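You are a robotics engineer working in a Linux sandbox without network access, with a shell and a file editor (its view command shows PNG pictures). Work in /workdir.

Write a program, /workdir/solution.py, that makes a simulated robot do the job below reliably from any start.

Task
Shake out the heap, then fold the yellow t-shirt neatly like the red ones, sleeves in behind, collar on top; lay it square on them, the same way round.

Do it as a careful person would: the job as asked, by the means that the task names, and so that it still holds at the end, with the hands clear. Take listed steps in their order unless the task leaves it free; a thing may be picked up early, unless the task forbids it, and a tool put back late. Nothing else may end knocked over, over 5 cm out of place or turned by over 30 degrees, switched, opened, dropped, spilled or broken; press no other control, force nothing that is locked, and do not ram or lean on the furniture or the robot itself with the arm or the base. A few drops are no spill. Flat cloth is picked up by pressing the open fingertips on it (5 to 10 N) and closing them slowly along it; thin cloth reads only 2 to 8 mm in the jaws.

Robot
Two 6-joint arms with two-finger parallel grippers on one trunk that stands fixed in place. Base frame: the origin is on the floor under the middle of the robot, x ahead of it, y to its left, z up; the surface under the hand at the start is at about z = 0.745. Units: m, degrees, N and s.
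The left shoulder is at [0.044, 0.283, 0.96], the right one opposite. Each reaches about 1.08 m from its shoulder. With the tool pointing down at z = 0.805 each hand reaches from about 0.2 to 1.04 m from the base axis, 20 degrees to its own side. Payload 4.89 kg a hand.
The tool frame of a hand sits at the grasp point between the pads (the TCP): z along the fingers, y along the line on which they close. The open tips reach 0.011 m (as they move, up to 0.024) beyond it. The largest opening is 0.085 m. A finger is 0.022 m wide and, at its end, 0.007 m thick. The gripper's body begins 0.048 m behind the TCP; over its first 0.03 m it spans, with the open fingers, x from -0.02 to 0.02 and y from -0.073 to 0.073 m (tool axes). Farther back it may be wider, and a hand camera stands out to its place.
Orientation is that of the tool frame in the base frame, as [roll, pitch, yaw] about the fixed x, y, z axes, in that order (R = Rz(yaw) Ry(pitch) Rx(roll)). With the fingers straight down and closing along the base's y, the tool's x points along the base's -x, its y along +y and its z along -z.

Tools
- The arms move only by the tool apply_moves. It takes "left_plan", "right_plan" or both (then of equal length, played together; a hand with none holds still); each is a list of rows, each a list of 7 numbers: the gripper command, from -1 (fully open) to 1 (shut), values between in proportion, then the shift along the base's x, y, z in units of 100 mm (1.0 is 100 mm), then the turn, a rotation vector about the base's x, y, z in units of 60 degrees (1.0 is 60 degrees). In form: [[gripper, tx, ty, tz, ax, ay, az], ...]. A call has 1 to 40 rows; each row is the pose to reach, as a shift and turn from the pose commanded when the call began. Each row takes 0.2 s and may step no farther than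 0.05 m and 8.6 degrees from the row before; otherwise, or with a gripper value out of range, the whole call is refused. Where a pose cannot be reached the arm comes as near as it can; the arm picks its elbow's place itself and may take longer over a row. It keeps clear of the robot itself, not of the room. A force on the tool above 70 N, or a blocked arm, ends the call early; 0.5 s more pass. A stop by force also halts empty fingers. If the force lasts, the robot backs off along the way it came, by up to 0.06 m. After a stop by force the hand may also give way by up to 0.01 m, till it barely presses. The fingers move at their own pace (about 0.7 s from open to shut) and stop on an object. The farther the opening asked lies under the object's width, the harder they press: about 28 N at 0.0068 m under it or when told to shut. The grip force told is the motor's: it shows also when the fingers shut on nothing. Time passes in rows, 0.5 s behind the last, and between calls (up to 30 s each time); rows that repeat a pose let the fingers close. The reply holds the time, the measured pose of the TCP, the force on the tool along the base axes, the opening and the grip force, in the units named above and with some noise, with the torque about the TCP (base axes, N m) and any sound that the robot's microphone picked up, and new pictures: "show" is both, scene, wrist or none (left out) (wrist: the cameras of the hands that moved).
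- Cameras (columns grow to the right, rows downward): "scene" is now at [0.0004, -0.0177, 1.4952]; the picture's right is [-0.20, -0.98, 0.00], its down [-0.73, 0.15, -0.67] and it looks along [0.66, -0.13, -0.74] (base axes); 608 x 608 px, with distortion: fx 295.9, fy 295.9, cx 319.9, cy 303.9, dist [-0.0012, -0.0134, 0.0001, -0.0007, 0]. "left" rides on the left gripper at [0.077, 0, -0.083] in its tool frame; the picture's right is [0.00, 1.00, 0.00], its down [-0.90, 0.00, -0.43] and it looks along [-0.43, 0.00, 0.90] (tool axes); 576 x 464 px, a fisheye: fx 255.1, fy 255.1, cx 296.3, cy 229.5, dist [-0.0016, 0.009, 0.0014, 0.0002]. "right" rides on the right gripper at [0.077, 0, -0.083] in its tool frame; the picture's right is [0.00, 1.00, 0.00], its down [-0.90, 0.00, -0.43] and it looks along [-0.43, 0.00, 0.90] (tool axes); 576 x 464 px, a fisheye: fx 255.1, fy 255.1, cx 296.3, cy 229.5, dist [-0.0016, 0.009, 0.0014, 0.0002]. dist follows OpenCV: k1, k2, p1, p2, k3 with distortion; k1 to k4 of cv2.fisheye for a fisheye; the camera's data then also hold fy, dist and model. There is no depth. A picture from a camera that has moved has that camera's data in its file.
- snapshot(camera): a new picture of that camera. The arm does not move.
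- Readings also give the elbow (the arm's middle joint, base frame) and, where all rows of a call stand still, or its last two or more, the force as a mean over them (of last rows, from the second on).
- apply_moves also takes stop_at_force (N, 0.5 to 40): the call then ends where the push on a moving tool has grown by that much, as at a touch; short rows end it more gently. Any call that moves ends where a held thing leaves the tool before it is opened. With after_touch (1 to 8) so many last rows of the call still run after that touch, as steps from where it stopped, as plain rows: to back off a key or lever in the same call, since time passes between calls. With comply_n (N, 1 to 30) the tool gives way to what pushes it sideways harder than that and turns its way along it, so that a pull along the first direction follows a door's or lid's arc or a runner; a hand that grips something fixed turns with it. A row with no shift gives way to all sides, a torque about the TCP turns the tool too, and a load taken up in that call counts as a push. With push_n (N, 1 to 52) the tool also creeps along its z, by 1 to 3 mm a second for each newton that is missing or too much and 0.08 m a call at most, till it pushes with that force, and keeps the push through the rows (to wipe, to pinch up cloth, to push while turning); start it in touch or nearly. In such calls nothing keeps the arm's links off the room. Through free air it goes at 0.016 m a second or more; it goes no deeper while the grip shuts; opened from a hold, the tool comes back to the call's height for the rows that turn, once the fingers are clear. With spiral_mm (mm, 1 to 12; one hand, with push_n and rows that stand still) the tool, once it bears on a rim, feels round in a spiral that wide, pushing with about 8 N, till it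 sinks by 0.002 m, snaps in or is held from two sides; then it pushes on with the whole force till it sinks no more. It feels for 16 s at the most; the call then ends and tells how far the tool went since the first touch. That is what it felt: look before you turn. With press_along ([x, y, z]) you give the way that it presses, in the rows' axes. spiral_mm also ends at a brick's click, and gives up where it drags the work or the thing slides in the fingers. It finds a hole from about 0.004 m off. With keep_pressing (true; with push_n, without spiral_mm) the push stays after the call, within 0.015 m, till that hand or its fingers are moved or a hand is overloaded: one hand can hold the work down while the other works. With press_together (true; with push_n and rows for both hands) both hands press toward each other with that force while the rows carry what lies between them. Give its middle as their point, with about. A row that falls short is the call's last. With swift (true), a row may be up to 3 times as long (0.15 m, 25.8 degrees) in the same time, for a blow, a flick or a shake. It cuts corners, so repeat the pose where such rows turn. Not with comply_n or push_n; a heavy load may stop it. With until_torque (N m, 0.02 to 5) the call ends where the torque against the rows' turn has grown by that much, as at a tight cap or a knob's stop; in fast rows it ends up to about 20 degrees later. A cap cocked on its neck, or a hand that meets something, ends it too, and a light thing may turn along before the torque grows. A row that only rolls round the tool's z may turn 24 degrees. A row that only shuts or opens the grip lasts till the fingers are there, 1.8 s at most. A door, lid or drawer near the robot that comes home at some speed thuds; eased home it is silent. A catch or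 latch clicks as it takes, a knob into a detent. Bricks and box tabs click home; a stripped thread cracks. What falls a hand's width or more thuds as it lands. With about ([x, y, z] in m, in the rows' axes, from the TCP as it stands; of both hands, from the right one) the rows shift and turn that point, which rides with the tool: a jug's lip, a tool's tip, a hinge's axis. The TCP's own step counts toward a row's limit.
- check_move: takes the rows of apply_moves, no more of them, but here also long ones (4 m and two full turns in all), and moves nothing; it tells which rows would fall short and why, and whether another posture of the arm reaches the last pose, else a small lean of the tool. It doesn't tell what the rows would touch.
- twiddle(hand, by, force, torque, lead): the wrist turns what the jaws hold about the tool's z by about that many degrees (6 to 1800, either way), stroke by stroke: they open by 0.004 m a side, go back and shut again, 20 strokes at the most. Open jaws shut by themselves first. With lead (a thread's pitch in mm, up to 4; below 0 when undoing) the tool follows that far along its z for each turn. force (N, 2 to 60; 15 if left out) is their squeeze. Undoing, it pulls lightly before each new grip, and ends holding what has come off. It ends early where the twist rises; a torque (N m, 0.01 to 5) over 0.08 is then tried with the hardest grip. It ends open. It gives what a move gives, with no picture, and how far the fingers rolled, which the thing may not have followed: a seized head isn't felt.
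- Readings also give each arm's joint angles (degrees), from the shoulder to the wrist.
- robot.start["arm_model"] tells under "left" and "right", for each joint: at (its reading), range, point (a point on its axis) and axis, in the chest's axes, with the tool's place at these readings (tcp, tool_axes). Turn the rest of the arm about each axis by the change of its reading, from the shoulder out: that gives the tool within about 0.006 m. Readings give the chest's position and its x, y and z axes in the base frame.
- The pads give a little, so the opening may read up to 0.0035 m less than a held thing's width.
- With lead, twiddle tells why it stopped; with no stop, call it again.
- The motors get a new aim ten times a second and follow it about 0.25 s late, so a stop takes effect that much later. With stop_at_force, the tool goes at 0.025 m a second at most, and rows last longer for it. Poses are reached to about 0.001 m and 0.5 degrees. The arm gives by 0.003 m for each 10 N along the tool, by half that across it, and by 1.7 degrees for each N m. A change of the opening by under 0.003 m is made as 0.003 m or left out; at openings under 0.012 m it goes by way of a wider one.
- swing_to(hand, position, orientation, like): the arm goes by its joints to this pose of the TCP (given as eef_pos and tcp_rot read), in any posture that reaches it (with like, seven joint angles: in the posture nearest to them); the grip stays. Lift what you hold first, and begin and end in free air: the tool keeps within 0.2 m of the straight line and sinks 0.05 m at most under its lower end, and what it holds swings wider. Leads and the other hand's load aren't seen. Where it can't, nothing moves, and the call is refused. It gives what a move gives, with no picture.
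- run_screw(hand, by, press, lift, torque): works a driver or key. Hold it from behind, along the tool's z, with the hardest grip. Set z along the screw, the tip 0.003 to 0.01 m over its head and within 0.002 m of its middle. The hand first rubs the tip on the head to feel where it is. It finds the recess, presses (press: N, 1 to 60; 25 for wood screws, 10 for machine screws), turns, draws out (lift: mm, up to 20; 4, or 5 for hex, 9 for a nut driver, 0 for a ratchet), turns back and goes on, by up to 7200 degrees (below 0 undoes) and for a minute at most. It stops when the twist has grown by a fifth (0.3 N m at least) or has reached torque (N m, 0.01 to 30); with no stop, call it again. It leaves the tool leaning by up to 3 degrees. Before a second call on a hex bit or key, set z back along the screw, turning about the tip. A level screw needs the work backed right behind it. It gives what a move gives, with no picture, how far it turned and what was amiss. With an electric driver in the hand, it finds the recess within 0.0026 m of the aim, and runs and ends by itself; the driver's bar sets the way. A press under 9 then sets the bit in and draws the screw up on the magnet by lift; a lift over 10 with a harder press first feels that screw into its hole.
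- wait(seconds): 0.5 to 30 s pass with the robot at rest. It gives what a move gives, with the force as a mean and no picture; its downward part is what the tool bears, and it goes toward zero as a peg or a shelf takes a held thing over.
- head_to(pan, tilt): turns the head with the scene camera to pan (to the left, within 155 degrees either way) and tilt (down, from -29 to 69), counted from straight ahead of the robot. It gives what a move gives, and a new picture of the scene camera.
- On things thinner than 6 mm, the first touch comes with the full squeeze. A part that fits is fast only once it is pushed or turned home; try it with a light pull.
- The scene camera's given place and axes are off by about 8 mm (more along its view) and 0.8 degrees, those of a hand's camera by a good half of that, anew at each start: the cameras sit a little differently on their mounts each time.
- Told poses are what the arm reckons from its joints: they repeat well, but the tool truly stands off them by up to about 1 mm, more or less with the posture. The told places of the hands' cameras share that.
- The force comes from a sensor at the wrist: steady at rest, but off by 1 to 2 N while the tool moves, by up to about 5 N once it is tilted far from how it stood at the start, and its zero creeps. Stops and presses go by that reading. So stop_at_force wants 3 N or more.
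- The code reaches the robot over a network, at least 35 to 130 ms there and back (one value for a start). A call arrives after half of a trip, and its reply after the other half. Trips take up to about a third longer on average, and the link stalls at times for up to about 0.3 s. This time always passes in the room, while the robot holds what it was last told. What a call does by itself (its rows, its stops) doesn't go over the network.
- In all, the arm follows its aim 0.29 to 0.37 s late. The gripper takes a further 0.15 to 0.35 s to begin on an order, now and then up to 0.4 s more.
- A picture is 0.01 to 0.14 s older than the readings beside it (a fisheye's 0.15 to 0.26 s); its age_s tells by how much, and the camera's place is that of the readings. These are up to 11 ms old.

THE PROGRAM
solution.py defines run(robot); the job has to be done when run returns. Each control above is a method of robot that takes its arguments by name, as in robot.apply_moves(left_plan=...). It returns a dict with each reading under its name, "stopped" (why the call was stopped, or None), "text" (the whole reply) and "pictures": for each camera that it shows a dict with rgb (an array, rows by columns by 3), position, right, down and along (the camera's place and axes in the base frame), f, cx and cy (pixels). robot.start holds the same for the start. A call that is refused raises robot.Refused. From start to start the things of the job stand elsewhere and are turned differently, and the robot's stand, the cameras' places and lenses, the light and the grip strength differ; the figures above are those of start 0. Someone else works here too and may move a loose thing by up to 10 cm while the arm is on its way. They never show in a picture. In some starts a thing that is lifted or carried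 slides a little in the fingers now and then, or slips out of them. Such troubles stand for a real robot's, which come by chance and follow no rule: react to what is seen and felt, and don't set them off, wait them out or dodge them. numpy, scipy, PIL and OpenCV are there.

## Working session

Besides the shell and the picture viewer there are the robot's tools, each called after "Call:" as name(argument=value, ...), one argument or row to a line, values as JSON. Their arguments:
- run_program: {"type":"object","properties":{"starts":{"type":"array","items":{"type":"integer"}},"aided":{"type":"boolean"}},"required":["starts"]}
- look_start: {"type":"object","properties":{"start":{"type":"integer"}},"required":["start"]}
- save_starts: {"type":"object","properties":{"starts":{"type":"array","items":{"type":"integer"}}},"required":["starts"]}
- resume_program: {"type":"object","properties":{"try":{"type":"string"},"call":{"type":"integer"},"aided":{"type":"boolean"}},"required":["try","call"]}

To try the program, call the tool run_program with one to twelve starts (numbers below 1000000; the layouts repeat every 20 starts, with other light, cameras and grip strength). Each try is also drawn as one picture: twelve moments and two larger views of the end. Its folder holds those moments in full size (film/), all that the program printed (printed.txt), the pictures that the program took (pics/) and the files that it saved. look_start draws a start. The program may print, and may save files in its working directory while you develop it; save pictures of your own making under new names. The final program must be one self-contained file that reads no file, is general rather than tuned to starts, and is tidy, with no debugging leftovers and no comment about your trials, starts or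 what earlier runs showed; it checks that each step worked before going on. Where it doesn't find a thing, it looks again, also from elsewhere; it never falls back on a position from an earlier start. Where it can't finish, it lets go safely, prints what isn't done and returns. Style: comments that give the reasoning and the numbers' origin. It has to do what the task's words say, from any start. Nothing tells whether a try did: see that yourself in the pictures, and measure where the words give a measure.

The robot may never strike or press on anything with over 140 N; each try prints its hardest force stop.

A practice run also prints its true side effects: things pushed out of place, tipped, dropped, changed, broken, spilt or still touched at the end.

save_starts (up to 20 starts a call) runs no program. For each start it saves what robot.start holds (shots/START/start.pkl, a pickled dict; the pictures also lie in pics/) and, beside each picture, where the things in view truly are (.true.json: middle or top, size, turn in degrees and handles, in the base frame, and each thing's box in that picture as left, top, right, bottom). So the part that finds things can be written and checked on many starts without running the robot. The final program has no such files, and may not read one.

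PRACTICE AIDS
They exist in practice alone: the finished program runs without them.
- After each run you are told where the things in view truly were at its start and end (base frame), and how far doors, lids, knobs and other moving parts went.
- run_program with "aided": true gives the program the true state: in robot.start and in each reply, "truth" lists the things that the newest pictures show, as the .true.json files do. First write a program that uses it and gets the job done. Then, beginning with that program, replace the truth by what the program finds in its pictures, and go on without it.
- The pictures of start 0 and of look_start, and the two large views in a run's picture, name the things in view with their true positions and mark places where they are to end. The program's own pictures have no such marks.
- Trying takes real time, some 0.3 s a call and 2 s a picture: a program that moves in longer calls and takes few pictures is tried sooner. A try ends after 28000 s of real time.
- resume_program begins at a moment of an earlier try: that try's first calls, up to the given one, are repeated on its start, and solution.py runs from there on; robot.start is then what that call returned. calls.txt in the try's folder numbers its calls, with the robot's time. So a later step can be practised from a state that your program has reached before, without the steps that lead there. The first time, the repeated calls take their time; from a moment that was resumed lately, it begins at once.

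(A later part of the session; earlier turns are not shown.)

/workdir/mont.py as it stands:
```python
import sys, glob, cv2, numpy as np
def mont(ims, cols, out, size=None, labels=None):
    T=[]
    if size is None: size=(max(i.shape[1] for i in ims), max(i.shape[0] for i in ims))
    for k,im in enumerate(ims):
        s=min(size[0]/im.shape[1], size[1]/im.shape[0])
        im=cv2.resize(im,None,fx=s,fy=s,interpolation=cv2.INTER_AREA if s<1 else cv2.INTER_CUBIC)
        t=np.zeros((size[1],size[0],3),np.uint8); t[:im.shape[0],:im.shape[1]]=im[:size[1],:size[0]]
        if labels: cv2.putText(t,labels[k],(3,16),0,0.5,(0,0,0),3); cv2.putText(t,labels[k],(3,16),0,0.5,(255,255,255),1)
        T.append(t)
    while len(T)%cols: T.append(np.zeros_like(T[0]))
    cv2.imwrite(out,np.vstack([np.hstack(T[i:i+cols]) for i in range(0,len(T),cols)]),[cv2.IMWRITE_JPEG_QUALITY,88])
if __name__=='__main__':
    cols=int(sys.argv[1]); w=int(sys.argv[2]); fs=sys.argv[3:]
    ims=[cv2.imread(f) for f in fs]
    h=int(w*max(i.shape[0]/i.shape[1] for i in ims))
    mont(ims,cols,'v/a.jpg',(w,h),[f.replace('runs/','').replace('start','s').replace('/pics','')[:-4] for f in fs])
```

Call:
run_program(
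  starts=[25,27,26,20,31,33,34,39,22,24,37,35],
  aided=true,
)

```text
start 25: the program ran to its end; ended at 173 s after 65 calls; force stops 0; side effects: none; picture: runs/014_start25/film.png
truly, at the start (base frame, m): yellow t-shirt middle [0.602, 0.034, 0.777], its own corners (two of the hem, then the upper outer ends) [[0.575, 0.089, 0.746], [0.627, 0.044, 0.746], [0.605, -0.072, 0.748], [0.57, 0.003, 0.746]], the middle of its top edge [0.571, 0.016, 0.804], 18% lying open; folded red t-shirt middle [0.551, -0.432, 0.776], turned -72.0 degrees; folded red t-shirt middle [0.56, -0.419, 0.755], turned -74.0 degrees; switch base leaflet middle [0.929, 0.412, 1.213], turned -90.0 degrees
truly, at the end (base frame, m): yellow t-shirt middle [0.546, -0.433, 0.8], its own corners (two of the hem, then the upper outer ends) [[0.627, -0.377, 0.802], [0.651, -0.437, 0.799], [0.587, -0.511, 0.796], [0.546, -0.321, 0.785]], the middle of its top edge [0.658, -0.404, 0.788], 30% lying open; folded red t-shirt middle [0.551, -0.432, 0.776], turned -72.0 degrees; folded red t-shirt middle [0.56, -0.419, 0.755], turned -74.0 degrees
truly, parts that move: white mailer left inner wall turns from 90 (shut) to 0 (open) degrees: 0 at the start, 0 to 0 on the way, 0 at the end

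start 27: the program ran to its end; ended at 132 s after 51 calls; force stops 0; side effects: child tee is still touched; picture: runs/014_start27/film.png
truly, at the start (base frame, m): yellow t-shirt middle [0.665, 0.096, 0.777], its own corners (two of the hem, then the upper outer ends) [[0.64, 0.151, 0.746], [0.691, 0.105, 0.746], [0.665, -0.011, 0.749], [0.632, 0.065, 0.746]], the middle of its top edge [0.634, 0.078, 0.804], 18% lying open; folded red t-shirt middle [0.611, -0.389, 0.776], turned -60.0 degrees; folded red t-shirt middle [0.617, -0.381, 0.755], turned -63.0 degrees
truly, at the end (base frame, m): yellow t-shirt middle [0.582, 0.005, 0.752], its own corners (two of the hem, then the upper outer ends) [[0.833, 0.049, 0.762], [0.826, -0.044, 0.756], [0.497, -0.031, 0.767], [0.472, 0.073, 0.77]], the middle of its top edge [0.366, 0.005, 0.748], 56% lying open; folded red t-shirt middle [0.617, -0.381, 0.755], turned -63.0 degrees; folded red t-shirt middle [0.611, -0.389, 0.776], turned -60.0 degrees
truly, parts that move: white mailer left inner wall turns from 90 (shut) to 0 (open) degrees: 0 at the start, 0 to 0 on the way, 0 at the end
setback: a pinch caught no cloth

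start 26: the program ran to its end; ended at 139 s after 52 calls; force stops 0; side effects: child tee is still touched; picture: runs/014_start26/film.png
truly, at the start (base frame, m): yellow t-shirt middle [0.724, 0.041, 0.777], its own corners (two of the hem, then the upper outer ends) [[0.718, 0.102, 0.746], [0.751, 0.041, 0.746], [0.688, -0.059, 0.748], [0.682, 0.023, 0.746]], the middle of its top edge [0.688, 0.035, 0.804], 18% lying open; folded red t-shirt middle [0.67, -0.473, 0.776], turned -77.0 degrees
truly, at the end (base frame, m): yellow t-shirt middle [0.615, -0.052, 0.752], its own corners (two of the hem, then the upper outer ends) [[0.869, -0.024, 0.759], [0.853, -0.119, 0.764], [0.508, -0.079, 0.768], [0.493, 0.004, 0.773]], the middle of its top edge [0.395, -0.043, 0.747], 55% lying open; folded red t-shirt middle [0.68, -0.46, 0.755], turned -79.0 degrees; folded red t-shirt middle [0.67, -0.473, 0.776], turned -77.0 degrees
truly, parts that move: white mailer left inner wall turns from 90 (shut) to 0 (open) degrees: 0 at the start, 0 to 0 on the way, 0 at the end
setback: a pinch caught no cloth

start 20: the program ran to its end; ended at 132 s after 50 calls; force stops 0; side effects: child tee is still touched; picture: runs/014_start20/film.png
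truly, at the start (base frame, m): yellow t-shirt middle [0.667, -0.001, 0.777], its own corners (two of the hem, then the upper outer ends) [[0.635, 0.05, 0.746], [0.692, 0.011, 0.746], [0.681, -0.107, 0.748], [0.639, -0.036, 0.746]], the middle of its top edge [0.639, -0.023, 0.804], 18% lying open; folded red t-shirt middle [0.543, -0.503, 0.776], turned -98.0 degrees; folded red t-shirt middle [0.553, -0.507, 0.755], turned -100.0 degrees
truly, at the end (base frame, m): yellow t-shirt middle [0.596, -0.096, 0.752], its own corners (two of the hem, then the upper outer ends) [[0.851, -0.046, 0.761], [0.836, -0.162, 0.771], [0.487, -0.14, 0.764], [0.477, -0.036, 0.769]], the middle of its top edge [0.383, -0.107, 0.751], 55% lying open; folded red t-shirt middle [0.553, -0.507, 0.755], turned -100.0 degrees; folded red t-shirt middle [0.543, -0.503, 0.776], turned -98.0 degrees
truly, parts that move: white mailer left inner wall turns from 90 (shut) to 0 (open) degrees: 0 at the start, 0 to 0 on the way, 0 at the end
setback: a pinch caught no cloth

start 31: the program ran to its end; ended at 125 s after 51 calls; force stops 0; side effects: child tee is still touched; picture: runs/014_start31/film.png
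truly, at the start (base frame, m): yellow t-shirt middle [0.69, 0.034, 0.777], its own corners (two of the hem, then the upper outer ends) [[0.649, 0.079, 0.746], [0.712, 0.05, 0.746], [0.722, -0.068, 0.749], [0.668, -0.006, 0.746]], the middle of its top edge [0.665, 0.008, 0.804], 18% lying open; folded red t-shirt middle [0.59, -0.472, 0.776], turned -81.0 degrees
truly, at the end (base frame, m): yellow t-shirt middle [0.616, -0.07, 0.752], its own corners (two of the hem, then the upper outer ends) [[0.855, -0.046, 0.754], [0.856, -0.114, 0.766], [0.482, -0.136, 0.762], [0.498, -0.001, 0.77]], the middle of its top edge [0.406, -0.075, 0.751], 54% lying open; folded red t-shirt middle [0.602, -0.461, 0.755], turned -84.0 degrees; folded red t-shirt middle [0.59, -0.472, 0.776], turned -81.0 degrees
truly, parts that move: white mailer left inner wall turns from 90 (shut) to 0 (open) degrees: 0 at the start, 0 to 0 on the way, 0 at the end
setback: a pinch caught no cloth

start 33: the program ran to its end; ended at 174 s after 66 calls; force stops 0; side effects: child tee is still touched; picture: runs/014_start33/film.png
truly, at the start (base frame, m): yellow t-shirt middle [0.551, -0.036, 0.777], its own corners (two of the hem, then the upper outer ends) [[0.513, 0.012, 0.746], [0.574, -0.021, 0.746], [0.576, -0.14, 0.748], [0.526, -0.074, 0.746]], the middle of its top edge [0.524, -0.06, 0.804], 18% lying open; switch base leaflet middle [0.879, 0.362, 1.213], turned -90.0 degrees
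truly, at the end (base frame, m): yellow t-shirt middle [0.423, -0.541, 0.798], its own corners (two of the hem, then the upper outer ends) [[0.544, -0.529, 0.801], [0.523, -0.612, 0.795], [0.433, -0.617, 0.803], [0.46, -0.462, 0.798]], the middle of its top edge [0.541, -0.537, 0.802], 29% lying open; folded red t-shirt middle [0.426, -0.532, 0.776], turned -98.0 degrees; folded red t-shirt middle [0.436, -0.536, 0.755], turned -101.0 degrees
truly, parts that move: white mailer left inner wall turns from 90 (shut) to 0 (open) degrees: 0 at the start, 0 to 0 on the way, 0 at the end
setback: an arm fell short of its pose

start 34: the program ran to its end; ended at 198 s after 76 calls; force stops 0; side effects: none; picture: runs/014_start34/film.png
truly, at the start (base frame, m): yellow t-shirt middle [0.683, 0.228, 0.777], its own corners (two of the hem, then the upper outer ends) [[0.662, 0.285, 0.746], [0.709, 0.234, 0.746], [0.674, 0.121, 0.748], [0.647, 0.2, 0.746]], the middle of its top edge [0.65, 0.213, 0.804], 18% lying open; folded red t-shirt middle [0.619, -0.375, 0.776], turned -70.0 degrees; folded red t-shirt middle [0.628, -0.363, 0.755], turned -73.0 degrees; switch base leaflet middle [0.979, 0.562, 1.213], turned -90.0 degrees
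truly, at the end (base frame, m): yellow t-shirt middle [0.6, -0.371, 0.796], its own corners (two of the hem, then the upper outer ends) [[0.704, -0.292, 0.795], [0.734, -0.362, 0.798], [0.593, -0.431, 0.801], [0.567, -0.34, 0.792]], the middle of its top edge [0.704, -0.339, 0.792], 28% lying open; folded red t-shirt middle [0.627, -0.397, 0.776], turned -69.0 degrees; folded red t-shirt middle [0.63, -0.371, 0.755], turned -72.0 degrees
truly, parts that move: white mailer left inner wall turns from 90 (shut) to 0 (open) degrees: 0 at the start, 0 to 0 on the way, 0 at the end

start 39: the program ran to its end; ended at 134 s after 49 calls; force stops 0; side effects: child tee is still touched; picture: runs/014_start39/film.png
truly, at the start (base frame, m): yellow t-shirt middle [0.741, 0.004, 0.777], its own corners (two of the hem, then the upper outer ends) [[0.726, 0.063, 0.746], [0.768, 0.008, 0.746], [0.721, -0.101, 0.749], [0.703, -0.02, 0.746]], the middle of its top edge [0.706, -0.008, 0.804], 18% lying open; switch base leaflet middle [1.079, 0.362, 1.213], turned -90.0 degrees; folded red t-shirt middle [0.693, -0.485, 0.776], turned -77.0 degrees; folded red t-shirt middle [0.704, -0.472, 0.755], turned -80.0 degrees
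truly, at the end (base frame, m): yellow t-shirt middle [0.677, -0.109, 0.752], its own corners (two of the hem, then the upper outer ends) [[0.931, -0.041, 0.766], [0.922, -0.134, 0.764], [0.576, -0.135, 0.758], [0.544, -0.069, 0.766]], the middle of its top edge [0.458, -0.111, 0.747], 53% lying open; folded red t-shirt middle [0.693, -0.485, 0.776], turned -77.0 degrees
truly, parts that move: white mailer left inner wall turns from 90 (shut) to 0 (open) degrees: 0 at the start, 0 to 0 on the way, 0 at the end
setback: a pinch caught no cloth

start 22: the program ran to its end; ended at 184 s after 75 calls; force stops 0; side effects: none; picture: runs/014_start22/film.png
truly, at the start (base frame, m): yellow t-shirt middle [0.743, -0.103, 0.777], its own corners (two of the hem, then the upper outer ends) [[0.712, -0.05, 0.746], [0.768, -0.091, 0.746], [0.753, -0.209, 0.749], [0.713, -0.137, 0.746]], the middle of its top edge [0.713, -0.123, 0.804], 18% lying open; folded red t-shirt middle [0.665, -0.529, 0.776], turned -116.0 degrees; folded red t-shirt middle [0.675, -0.525, 0.755], turned -118.0 degrees
truly, at the end (base frame, m): yellow t-shirt middle [0.639, -0.49, 0.79], its own corners (two of the hem, then the upper outer ends) [[0.762, -0.467, 0.792], [0.734, -0.592, 0.793], [0.619, -0.596, 0.802], [0.624, -0.377, 0.758]], the middle of its top edge [0.735, -0.567, 0.794], 29% lying open; folded red t-shirt middle [0.67, -0.543, 0.776], turned -114.0 degrees; folded red t-shirt middle [0.676, -0.527, 0.755], turned -118.0 degrees
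truly, parts that move: white mailer left inner wall turns from 90 (shut) to 0 (open) degrees: 0 at the start, 0 to 0 on the way, 0 at the end

start 24: the program ran to its end; ended at 130 s after 50 calls; force stops 0; side effects: child tee is still touched; picture: runs/014_start24/film.png
truly, at the start (base frame, m): yellow t-shirt middle [0.601, -0.05, 0.777], its own corners (two of the hem, then the upper outer ends) [[0.591, 0.01, 0.746], [0.628, -0.048, 0.746], [0.574, -0.153, 0.748], [0.561, -0.072, 0.746]], the middle of its top edge [0.566, -0.059, 0.804], 18% lying open; switch base leaflet middle [0.879, 0.362, 1.213], turned -90.0 degrees
truly, at the end (base frame, m): yellow t-shirt middle [0.468, -0.106, 0.752], its own corners (two of the hem, then the upper outer ends) [[0.722, -0.066, 0.765], [0.713, -0.141, 0.756], [0.379, -0.154, 0.763], [0.383, -0.038, 0.781]], the middle of its top edge [0.254, -0.102, 0.749], 55% lying open; folded red t-shirt middle [0.479, -0.57, 0.776], turned -114.0 degrees; folded red t-shirt middle [0.489, -0.566, 0.755], turned -117.0 degrees
truly, parts that move: white mailer left inner wall turns from 90 (shut) to 0 (open) degrees: 0 at the start, 0 to 0 on the way, 0 at the end
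setback: a pinch caught no cloth

start 37: the program ran to its end; ended at 133 s after 50 calls; force stops 0; side effects: child tee is still touched; picture: runs/014_start37/film.png
truly, at the start (base frame, m): yellow t-shirt middle [0.747, -0.134, 0.777], its own corners (two of the hem, then the upper outer ends) [[0.738, -0.074, 0.746], [0.774, -0.133, 0.746], [0.717, -0.237, 0.748], [0.706, -0.155, 0.746]], the middle of its top edge [0.712, -0.142, 0.804], 18% lying open; switch base leaflet middle [1.029, 0.262, 1.213], turned -90.0 degrees
truly, at the end (base frame, m): yellow t-shirt middle [0.624, -0.213, 0.752], its own corners (two of the hem, then the upper outer ends) [[0.878, -0.158, 0.762], [0.868, -0.248, 0.759], [0.509, -0.27, 0.762], [0.529, -0.175, 0.765]], the middle of its top edge [0.409, -0.212, 0.748], 56% lying open; folded red t-shirt middle [0.648, -0.627, 0.755], turned -94.0 degrees; folded red t-shirt middle [0.639, -0.628, 0.776], turned -92.0 degrees
truly, parts that move: white mailer left inner wall turns from 90 (shut) to 0 (open) degrees: 0 at the start, 0 to 0 on the way, 0 at the end
setback: a pinch caught no cloth

start 35: the program ran to its end; ended at 145 s after 51 calls; force stops 0; side effects: child tee is still touched; picture: runs/014_start35/film.png
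truly, at the start (base frame, m): yellow t-shirt middle [0.744, -0.054, 0.777], its own corners (two of the hem, then the upper outer ends) [[0.708, -0.004, 0.746], [0.767, -0.041, 0.746], [0.763, -0.159, 0.749], [0.717, -0.091, 0.746]], the middle of its top edge [0.716, -0.077, 0.804], 18% lying open
truly, at the end (base frame, m): yellow t-shirt middle [0.682, -0.155, 0.752], its own corners (two of the hem, then the upper outer ends) [[0.928, -0.107, 0.755], [0.927, -0.187, 0.76], [0.587, -0.205, 0.766], [0.585, -0.123, 0.765]], the middle of its top edge [0.463, -0.159, 0.747], 53% lying open; folded red t-shirt middle [0.697, -0.62, 0.755], turned -107.0 degrees; folded red t-shirt middle [0.687, -0.619, 0.776], turned -105.0 degrees
truly, parts that move: white mailer left inner wall turns from 90 (shut) to 0 (open) degrees: 0 at the start, 0 to 0 on the way, 0 at the end
setback: a pinch caught no cloth
```

```bash
cd /workdir && for s in 27 26 20 39; do echo == $s; tail -n 9 runs/014_start$s/log.txt | cut -c1-260; done; tail -5 runs/014_start33/log.txt | cut -c1-400; python3 mont.py 4 400 runs/014_start*/d*_side2.png
```

```text
== 27
TRUTH side2 open 0.55 top 0.777 [[0.844, 0.04, 0.761], [0.837, -0.048, 0.756], [0.51, -0.033, 0.767], [0.486, 0.07, 0.77]] [0.374, 0.01, 0.747] box [[0.385, 0.1, 0.751], [0.387, -0.098, 0.759], [0.845, -0.108, 0.748], [0.849, 0.092, 0.747]]
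strip [0.866, -0.013] [-1.0, 0.03] 0.497 [0.212, 0.218, 0.219, 0.216, 0.212, 0.207]
  choice 0.094 0.0 {}
   mv t=123.5 r=829 12 ('l', [0.4005, 0.0856, 0.8446], [0, 0], [0.1, 0.1, 0.4], 0.0355) ('r', [0.3955, -0.0849, 0.8441], [0, 0], [0.2, 0.4, 0.2], 0.0352)  
  aim [-0.02, 0.004]
  aim [0.0, 0.01]
   mv t=125.1 r=835 4 ('l', [0.3818, 0.0888, 0.7717], [0, 0], [-1.0, 0.4, 4.4], 0.0355) ('r', [0.3959, -0.0755, 0.7718], [0, 0], [-1.1, -0.2, 4.3], 0.0352)  
   mv t=131.7 r=884 1 ('l', [0.3825, 0.0888, 0.7726], [0, 0], [1.5, 0.2, 6.0], 0.0) ('r', [0.3966, -0.0749, 0.7728], [0, 0], [0.0, -0.5, 7.8], 0.0044)  
SETBACK a pinch caught no cloth
== 26
TRUTH side2 open 0.55 top 0.784 [[0.883, -0.019, 0.759], [0.869, -0.113, 0.764], [0.525, -0.08, 0.768], [0.509, 0.002, 0.773]] [0.41, -0.043, 0.747] box [[0.412, -0.137, 0.753], [0.882, -0.154, 0.748], [0.887, 0.044, 0.754], [0.425, 0.057, 0.755]]
strip [0.886, -0.06] [-0.999, 0.042] 0.495 [0.206, 0.214, 0.216, 0.213, 0.208, 0.2]
  choice 0.094 0.0 {}
   mv t=136.0 r=882 12 ('l', [0.4251, 0.0429, 0.8444], [0, 0], [-0.5, -0.6, 0.6], 0.0351) ('r', [0.4162, -0.1204, 0.8445], [0, 0], [-0.1, -0.2, 0.1], 0.0351)  
  aim [-0.006, 0.003]
  aim [-0.012, -0.002]
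   mv t=137.5 r=887 4 ('l', [0.4199, 0.0463, 0.7719], [0, 0], [-1.0, -0.7, 5.5], 0.0351) ('r', [0.404, -0.123, 0.7716], [0, 0], [0.3, 0.5, 5.2], 0.0357)  
   mv t=139.0 r=898 1 ('l', [0.4211, 0.0469, 0.7727], [0, 0], [1.3, -1.0, 6.9], 0.0) ('r', [0.405, -0.1228, 0.7726], [0, 0], [2.3, -0.4, 7.8], 0.0)  
SETBACK a pinch caught no cloth
== 20
TRUTH side2 open 0.54 top 0.779 [[0.861, -0.044, 0.761], [0.846, -0.16, 0.767], [0.501, -0.139, 0.763], [0.491, -0.038, 0.769]] [0.39, -0.103, 0.747] box [[0.4, 0.002, 0.748], [0.403, -0.204, 0.753], [0.852, -0.166, 0.763], [0.856, 0.015, 0.752]]
strip [0.874, -0.094] [-1.0, -0.012] 0.496 [0.19, 0.216, 0.22, 0.218, 0.214, 0.212]
  choice 0.094 0.0 {}
   mv t=128.5 r=842 12 ('l', [0.406, -0.0105, 0.8445], [0, 0], [0.1, 0.1, 0.5], 0.0357) ('r', [0.4067, -0.1866, 0.8443], [0, 0], [0.2, 0.1, 0.0], 0.0353)  
  aim [-0.005, 0.005]
  aim [-0.006, 0.001]
   mv t=130.1 r=847 4 ('l', [0.4016, -0.0054, 0.7715], [0, 0], [-0.4, 1.2, 5.0], 0.0357) ('r', [0.4013, -0.1856, 0.7717], [0, 0], [0.3, 0.1, 6.2], 0.0357)  
   mv t=131.7 r=861 1 ('l', [0.4028, -0.0055, 0.7722], [0, 0], [1.6, 0.1, 6.7], 0.0) ('r', [0.402, -0.1851, 0.7727], [0, 0], [1.3, 0.1, 8.8], 0.0019)  
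SETBACK a pinch caught no cloth
== 39
TRUTH side2 open 0.51 top 0.78 [[0.947, -0.051, 0.764], [0.936, -0.143, 0.764], [0.592, -0.136, 0.758], [0.561, -0.071, 0.766]] [0.474, -0.112, 0.747] box [[0.48, -0.019, 0.753], [0.48, -0.205, 0.75], [0.945, -0.203, 0.759], [0.944, -0.018, 0.747]]
strip [0.951, -0.111] [-1.0, -0.001] 0.482 [0.188, 0.192, 0.196, 0.194, 0.19, 0.186]
  choice 0.107 0.002 {}
   mv t=130.7 r=865 12 ('l', [0.4932, -0.0369, 0.844], [0, 0], [0.1, -0.3, 0.2], 0.0356) ('r', [0.4963, -0.1899, 0.8444], [0, 5], [0.4, -0.1, 0.8], 0.0351)  
  aim [-0.017, 0.003]
  aim [-0.018, 0.001]
   mv t=132.3 r=869 4 ('l', [0.4766, -0.0336, 0.7716], [0, 0], [-0.6, -0.2, 6.1], 0.0356) ('r', [0.4795, -0.189, 0.7727], [0, 5], [-0.1, -0.9, 7.5], 0.0351)  
   mv t=134.1 r=883 1 ('l', [0.4776, -0.034, 0.7727], [0, 0], [1.9, 0.0, 7.7], 0.0) ('r', [0.48, -0.1887, 0.7737], [0, 5], [1.2, -0.1, 9.2], 0.0)  
SETBACK a pinch caught no cloth
right joints allow a turn about the tool's z of: [140.0, -200.0]
chest position: [0.0, -0.0, 0.96]
chest axes: [[1.0, 0.0, 0.0], [0.0, 1.0, -0.0001], [0.0, 0.0001, 1.0]]
head pan, tilt: [-3.8, 42.1]
SETBACK an arm fell short of its pose
```

View /workdir/v/a.jpg

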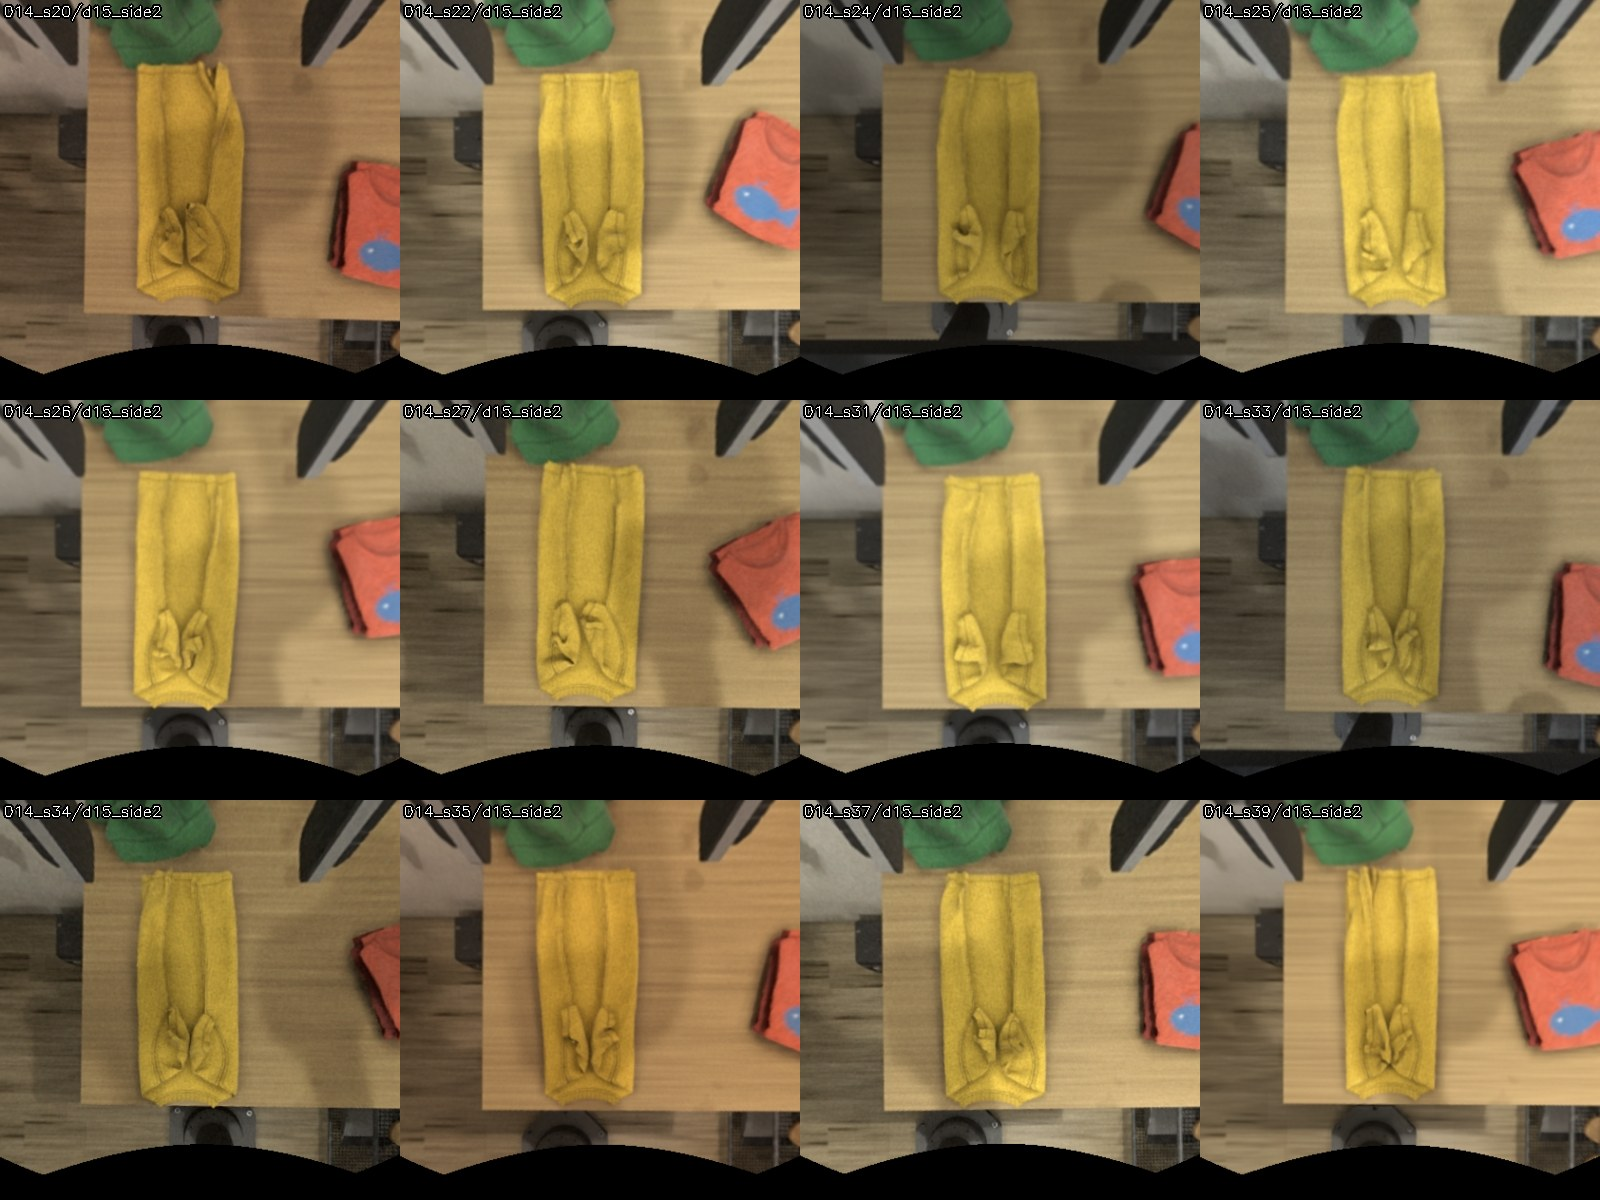

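```bash
cd /workdir && ls runs/014_start26/pics | tail -8; ls runs/014_start26/ ; P=$(ls runs/014_start26/pics/*.png | tail -5 | head -4); python3 mont.py 4 400 runs/014_start26/d1[67]_aim.png runs/014_start39/d1[67]_aim.png $P runs/014_start25/d1[67]_aim.png runs/014_start27/d1[67]_aim.png
```

```text
068_right.json
068_right.png
070_left.json
070_left.png
070_right.json
070_right.png
071_scene.json
071_scene.png
calls.txt
d01_heap.png
d02_aim.png
d03_dangle.png
d04_aim.png
d05_spread.png
d06_hem.png
d07_aim.png
d08_aim.png
d09_flat.png
d10_aim.png
d11_aim.png
d12_side1.png
d13_aim.png
d14_aim.png
d15_side2.png
d16_aim.png
d17_aim.png
film
film.png
log.txt
pics
printed.txt
solution.py
```

View /workdir/v/a.jpg

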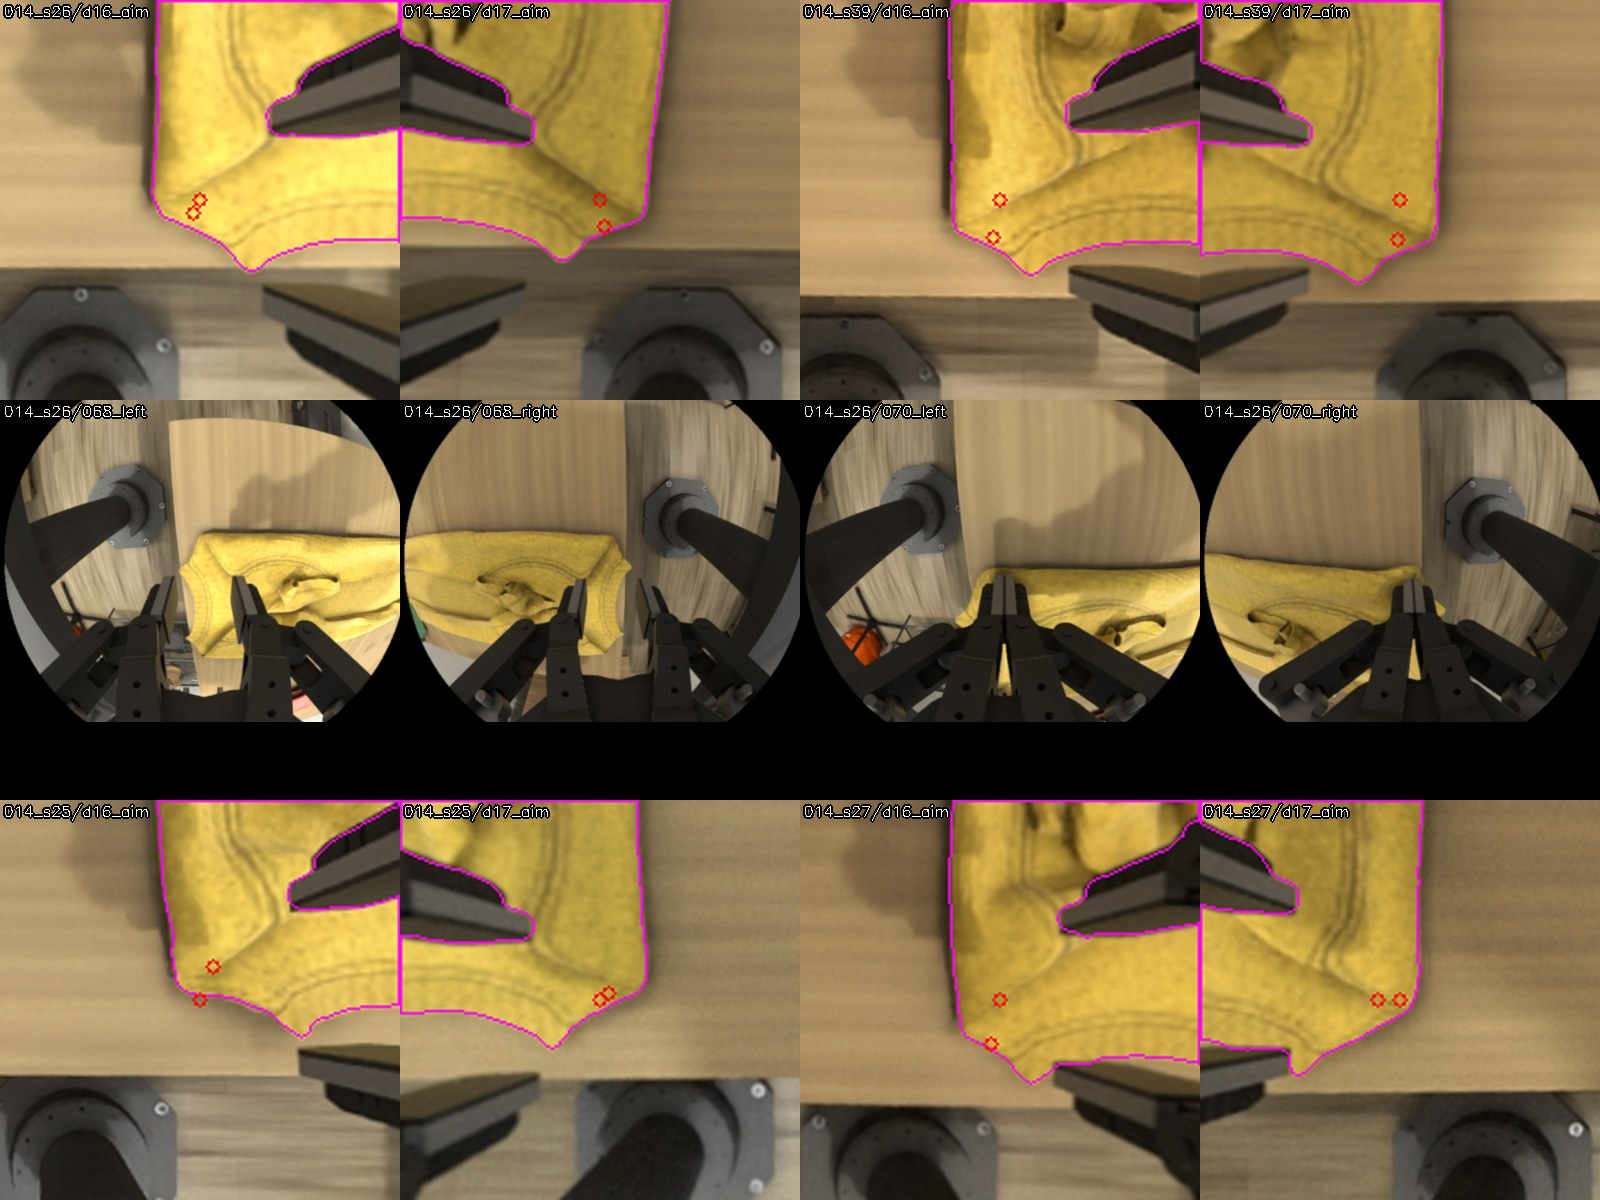

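```bash
cd /workdir && for s in 25 33 34 22; do echo == $s; grep -E "^(packet|pile|  stage|  drag|  pull|strip|TRUTH (half|laid|end))" runs/014_start$s/log.txt | cut -c1-200; done; grep -n "SHORT" -A6 runs/014_start33/log.txt | cut -c1-500; python3 mont.py 4 400 runs/014_start{25,33,34,22}/d*_half.png runs/014_start{25,33,34,22}/d*_laid.png runs/014_start{34,22}/d*_end.png
```

```text
== 25
strip [0.794, -0.043] [-0.999, -0.053] 0.491 [0.202, 0.219, 0.222, 0.216, 0.211, 0.208]
  pull 0 [0.035, 0.113, 0.2, 0.3]
pile [0.543, -0.432] [0.956, 0.293] [0.21, 0.232]
TRUTH half open 0.27 top 0.796 [[0.791, -0.005, 0.755], [0.784, -0.074, 0.759], [0.687, -0.13, 0.764], [0.715, 0.068, 0.758]] [0.774, -0.028, 0.754] box [[0.591, 0.059, 0.759], [0.588, -0.154, 0.764],
packet [0.696, -0.044] 0.559 [0.22, 0.236] out [0.002, 0.002, 0.006, 0.016]
  stage [0.0, 0.0]
TRUTH laid open 0.3 top 0.823 [[0.627, -0.377, 0.802], [0.651, -0.437, 0.799], [0.587, -0.511, 0.796], [0.546, -0.321, 0.785]] [0.658, -0.404, 0.788] box [[0.41, -0.366, 0.8], [0.469, -0.568, 0.797], 
packet [0.54, -0.429] 16.557 [0.239, 0.237] out [0.001, 0.002, 0.004, 0.01]
== 33
strip [0.757, -0.11] [-1.0, 0.016] 0.498 [0.202, 0.214, 0.216, 0.21, 0.206, 0.2]
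  pull 0 [0.024, 0.117, 0.215, 0.31]
pile [0.424, -0.535] [0.99, -0.139] [0.212, 0.237]
TRUTH half open 0.27 top 0.784 [[0.736, -0.067, 0.76], [0.714, -0.144, 0.754], [0.623, -0.169, 0.762], [0.632, -0.014, 0.762]] [0.748, -0.106, 0.756] box [[0.515, -0.21, 0.753], [0.727, -0.211, 0.749]
packet [0.633, -0.105] -1.901 [0.212, 0.24] out [0.003, 0.003, 0.001, 0.007]
  stage [0.0, 0.0]
== 34
strip [0.836, 0.099] [-1.0, -0.016] 0.5 [0.19, 0.206, 0.214, 0.214, 0.212, 0.208]
  pull 0 [0.004, 0.101, 0.201, 0.301]
pile [0.61, -0.379] [0.942, 0.335] [0.209, 0.233]
TRUTH half open 0.27 top 0.786 [[0.821, 0.127, 0.769], [0.814, 0.078, 0.754], [0.656, 0.048, 0.772], [0.661, 0.14, 0.75]] [0.823, 0.102, 0.761] box [[0.609, 0.206, 0.759], [0.603, -0.009, 0.766], [0.8
packet [0.709, 0.101] -1.099 [0.216, 0.233] out [0.002, 0.003, 0.002, 0.008]
  stage [0.09, 0.0]
TRUTH laid open 0.28 top 0.829 [[0.682, -0.225, 0.773], [0.712, -0.279, 0.796], [0.572, -0.359, 0.812], [0.546, -0.285, 0.769]] [0.678, -0.251, 0.793] box [[0.44, -0.25, 0.765], [0.515, -0.433, 0.804]
packet [0.582, -0.3] 24.572 [0.199, 0.245] out [0.003, 0.003, 0.002, 0.005]
  drag [-0.083, -0.007] -5.0 [-0.081, 0.002]
TRUTH end open 0.28 top 0.822 [[0.704, -0.292, 0.795], [0.734, -0.362, 0.798], [0.593, -0.431, 0.801], [0.567, -0.34, 0.792]] [0.704, -0.339, 0.792] box [[0.476, -0.298, 0.802], [0.532, -0.499, 0.803]
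packet [0.608, -0.368] 19.072 [0.217, 0.238] out [0.005, 0.002, 0.008, 0.005]
== 22
strip [0.892, -0.155] [-1.0, -0.013] 0.491 [0.206, 0.216, 0.22, 0.216, 0.206, 0.202]
  pull 0 [0.016, 0.103, 0.2, 0.3]
pile [0.656, -0.529] [0.905, -0.425] [0.208, 0.234]
TRUTH half open 0.29 top 0.784 [[0.873, -0.113, 0.755], [0.875, -0.197, 0.761], [0.714, -0.248, 0.77], [0.708, -0.078, 0.758]] [0.871, -0.171, 0.753] box [[0.649, -0.055, 0.766], [0.65, -0.267, 0.762]
packet [0.76, -0.155] 0.267 [0.218, 0.236] out [0.0, 0.002, 0.002, 0.006]
  stage [0.092, -0.077]
TRUTH laid open 0.27 top 0.823 [[0.745, -0.428, 0.771], [0.718, -0.488, 0.796], [0.599, -0.494, 0.806], [0.613, -0.328, 0.754]] [0.723, -0.451, 0.801] box [[0.493, -0.481, 0.76], [0.709, -0.537, 0.798
packet [0.622, -0.42] -17.675 [0.21, 0.215] out [0.007, 0.001, 0.002, 0.007]
  drag [-0.094, 0.065] -7.5 [-0.086, 0.072]
TRUTH end open 0.29 top 0.82 [[0.762, -0.467, 0.792], [0.734, -0.592, 0.793], [0.619, -0.596, 0.802], [0.624, -0.377, 0.758]] [0.735, -0.567, 0.794] box [[0.512, -0.533, 0.777], [0.681, -0.663, 0.799]
packet [0.643, -0.507] -24.175 [0.233, 0.22] out [0.011, 0.008, 0.002, 0.01]
103:   mv t=173.6 r=1051 1 ('l', [0.3416, -0.4358, 0.8255], [0, -8], [-0.2, -0.2, 0.0], 0.0252) ('r', [0.2863, -0.6212, 0.8355], [0, 8], [0.3, -0.3, -0.3], 0.0249)  SHORT
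104-clock: 173.6
105-left_eef_pos: [0.3416, -0.4358, 0.8255]
106-left_tcp_rot: [178.8, 7.7, 82.2]
107-left_wrist_force: [-0.2, -0.2, 0.0]
108-left_torque: [0.04, -0.07, 0.0]
109-left_gripper_width: 0.0252[ WARN:0@0.029] global loadsave.cpp:275 findDecoder imread_('runs/014_start33/d*_laid.png'): can't open/read file: check file path/integrity
Traceback (most recent call last):
  File "/workdir/mont.py", line 16, in <module>
    h=int(w*max(i.shape[0]/i.shape[1] for i in ims))
            ~~~^^^^^^^^^^^^^^^^^^^^^^^^^^^^^^^^^^^^
  File "/workdir/mont.py", line 16, in <genexpr>
    h=int(w*max(i.shape[0]/i.shape[1] for i in ims))
                ^^^^^^^
AttributeError: 'NoneType' object has no attribute 'shape'
```

View /workdir/v/a.jpg

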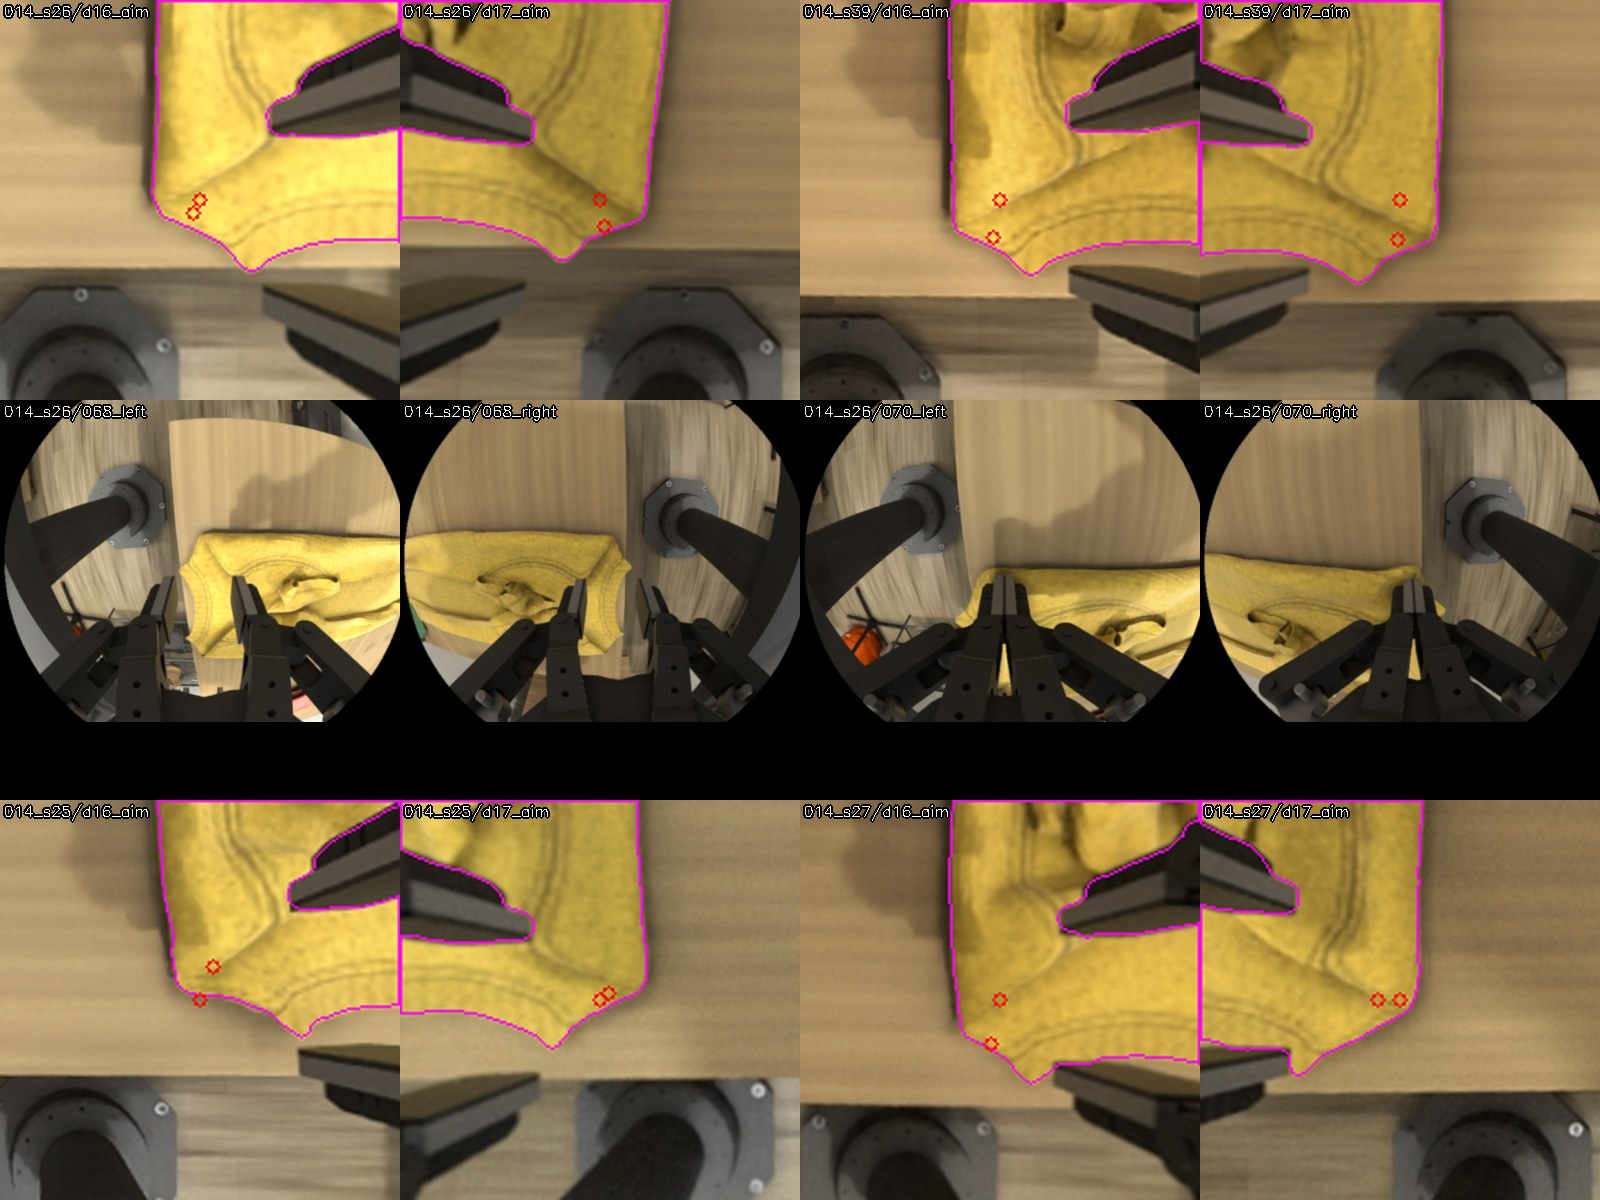

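```bash
cd /workdir && cat mont.py; sed -i 's/sys.argv\[3:\]/[f for f in sys.argv[3:] if __import__("os").path.exists(f)]/' mont.py;  python3 mont.py 3 480 runs/014_start{25,33,34,22}/d*_half.png runs/014_start{25,33,34,22}/d*_laid.png runs/014_start{34,22}/d*_end.png; sed -n 95,135p runs/014_start33/log.txt | cut -c1-250
```

```text
import sys, glob, cv2, numpy as np
def mont(ims, cols, out, size=None, labels=None):
    T=[]
    if size is None: size=(max(i.shape[1] for i in ims), max(i.shape[0] for i in ims))
    for k,im in enumerate(ims):
        s=min(size[0]/im.shape[1], size[1]/im.shape[0])
        im=cv2.resize(im,None,fx=s,fy=s,interpolation=cv2.INTER_AREA if s<1 else cv2.INTER_CUBIC)
        t=np.zeros((size[1],size[0],3),np.uint8); t[:im.shape[0],:im.shape[1]]=im[:size[1],:size[0]]
        if labels: cv2.putText(t,labels[k],(3,16),0,0.5,(0,0,0),3); cv2.putText(t,labels[k],(3,16),0,0.5,(255,255,255),1)
        T.append(t)
    while len(T)%cols: T.append(np.zeros_like(T[0]))
    cv2.imwrite(out,np.vstack([np.hstack(T[i:i+cols]) for i in range(0,len(T),cols)]),[cv2.IMWRITE_JPEG_QUALITY,88])
if __name__=='__main__':
    cols=int(sys.argv[1]); w=int(sys.argv[2]); fs=sys.argv[3:]
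    ims=[cv2.imread(f) for f in fs]
    h=int(w*max(i.shape[0]/i.shape[1] for i in ims))
    mont(ims,cols,'v/a.jpg',(w,h),[f.replace('runs/','').replace('start','s').replace('/pics','')[:-4] for f in fs])
   mv t=153.9 r=945 16 ('l', [0.5367, -0.012, 0.8464], [0, -5], [-0.2, -0.1, -0.7], 0.0399) ('r', [0.5323, -0.1948, 0.8458], [0, 8], [0.6, -0.2, -0.3], 0.0399)  
  aim [-0.0, -0.004]
  aim [-0.004, -0.012]
   mv t=155.5 r=949 4 ('l', [0.537, -0.0158, 0.7745], [0, -5], [-1.6, 0.5, 4.6], 0.0399) ('r', [0.5279, -0.205, 0.7738], [0, 5], [-0.6, 0.4, 5.4], 0.0405)  
   mv t=161.2 r=984 1 ('l', [0.5384, -0.0164, 0.7756], [0, -5], [0.2, -1.4, 8.5], 0.0084) ('r', [0.5291, -0.2047, 0.7752], [0, 5], [0.3, -0.2, 7.9], 0.006)  
   mv t=167.2 r=1016 26 ('l', [0.5572, -0.4551, 1.0312], [18, -43], [-2.4, -2.5, -1.0], 0.0072) ('r', [0.5375, -0.6554, 1.0381], [0, 5], [0.2, 2.2, -0.5], 0.006)  
   mv t=171.1 r=1039 15 ('l', [0.3479, -0.4366, 0.8243], [0, -8], [0.1, -0.5, -0.1], 0.0072) ('r', [0.3211, -0.6258, 0.8233], [0, 8], [0.4, 0.8, -0.4], 0.006)  
   mv t=172.6 r=1047 1 ('l', [0.3476, -0.4363, 0.8235], [0, -8], [-0.6, -0.4, -0.2], 0.0252) ('r', [0.321, -0.6256, 0.8234], [0, 8], [-0.2, 0.8, -0.4], 0.0249)  
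   mv t=173.6 r=1051 1 ('l', [0.3416, -0.4358, 0.8255], [0, -8], [-0.2, -0.2, 0.0], 0.0252) ('r', [0.2863, -0.6212, 0.8355], [0, 8], [0.3, -0.3, -0.3], 0.0249)  SHORT
clock: 173.6
left_eef_pos: [0.3416, -0.4358, 0.8255]
left_tcp_rot: [178.8, 7.7, 82.2]
left_wrist_force: [-0.2, -0.2, 0.0]
left_torque: [0.04, -0.07, 0.0]
left_gripper_width: 0.0252
left_gripper_force: 0.0
left_joint angles: [62.3, 63.5, 0.0, 40.8, 111.2, 86.5, -35.3]
left_elbow: [0.2308, 0.0801, 1.1499]
left hand out of reach, approached as far as the arm can: row 1 (row 1: the arm would meet the other arm; short by 0.031 m and 0.0 degrees)
right_eef_pos: [0.2863, -0.6212, 0.8355]
right_tcp_rot: [-179.0, -8.1, 81.9]
right_wrist_force: [0.3, -0.3, -0.3]
right_torque: [0.09, 0.06, -0.03]
right_gripper_width: 0.0249
right_gripper_force: 0.0
right_joint angles: [-70.5, -8.7, 0.0, 146.7, 130.5, 87.2, 27.4]
right_elbow: [0.0452, -0.3568, 1.3801]
left joints allow a turn about the tool's z of: [140.0, -50.0]
right joints allow a turn about the tool's z of: [140.0, -200.0]
chest position: [0.0, -0.0, 0.96]
chest axes: [[1.0, 0.0, 0.0], [0.0, 1.0, -0.0001], [0.0, 0.0001, 1.0]]
head pan, tilt: [-3.8, 42.1]
SETBACK an arm fell short of its pose
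```

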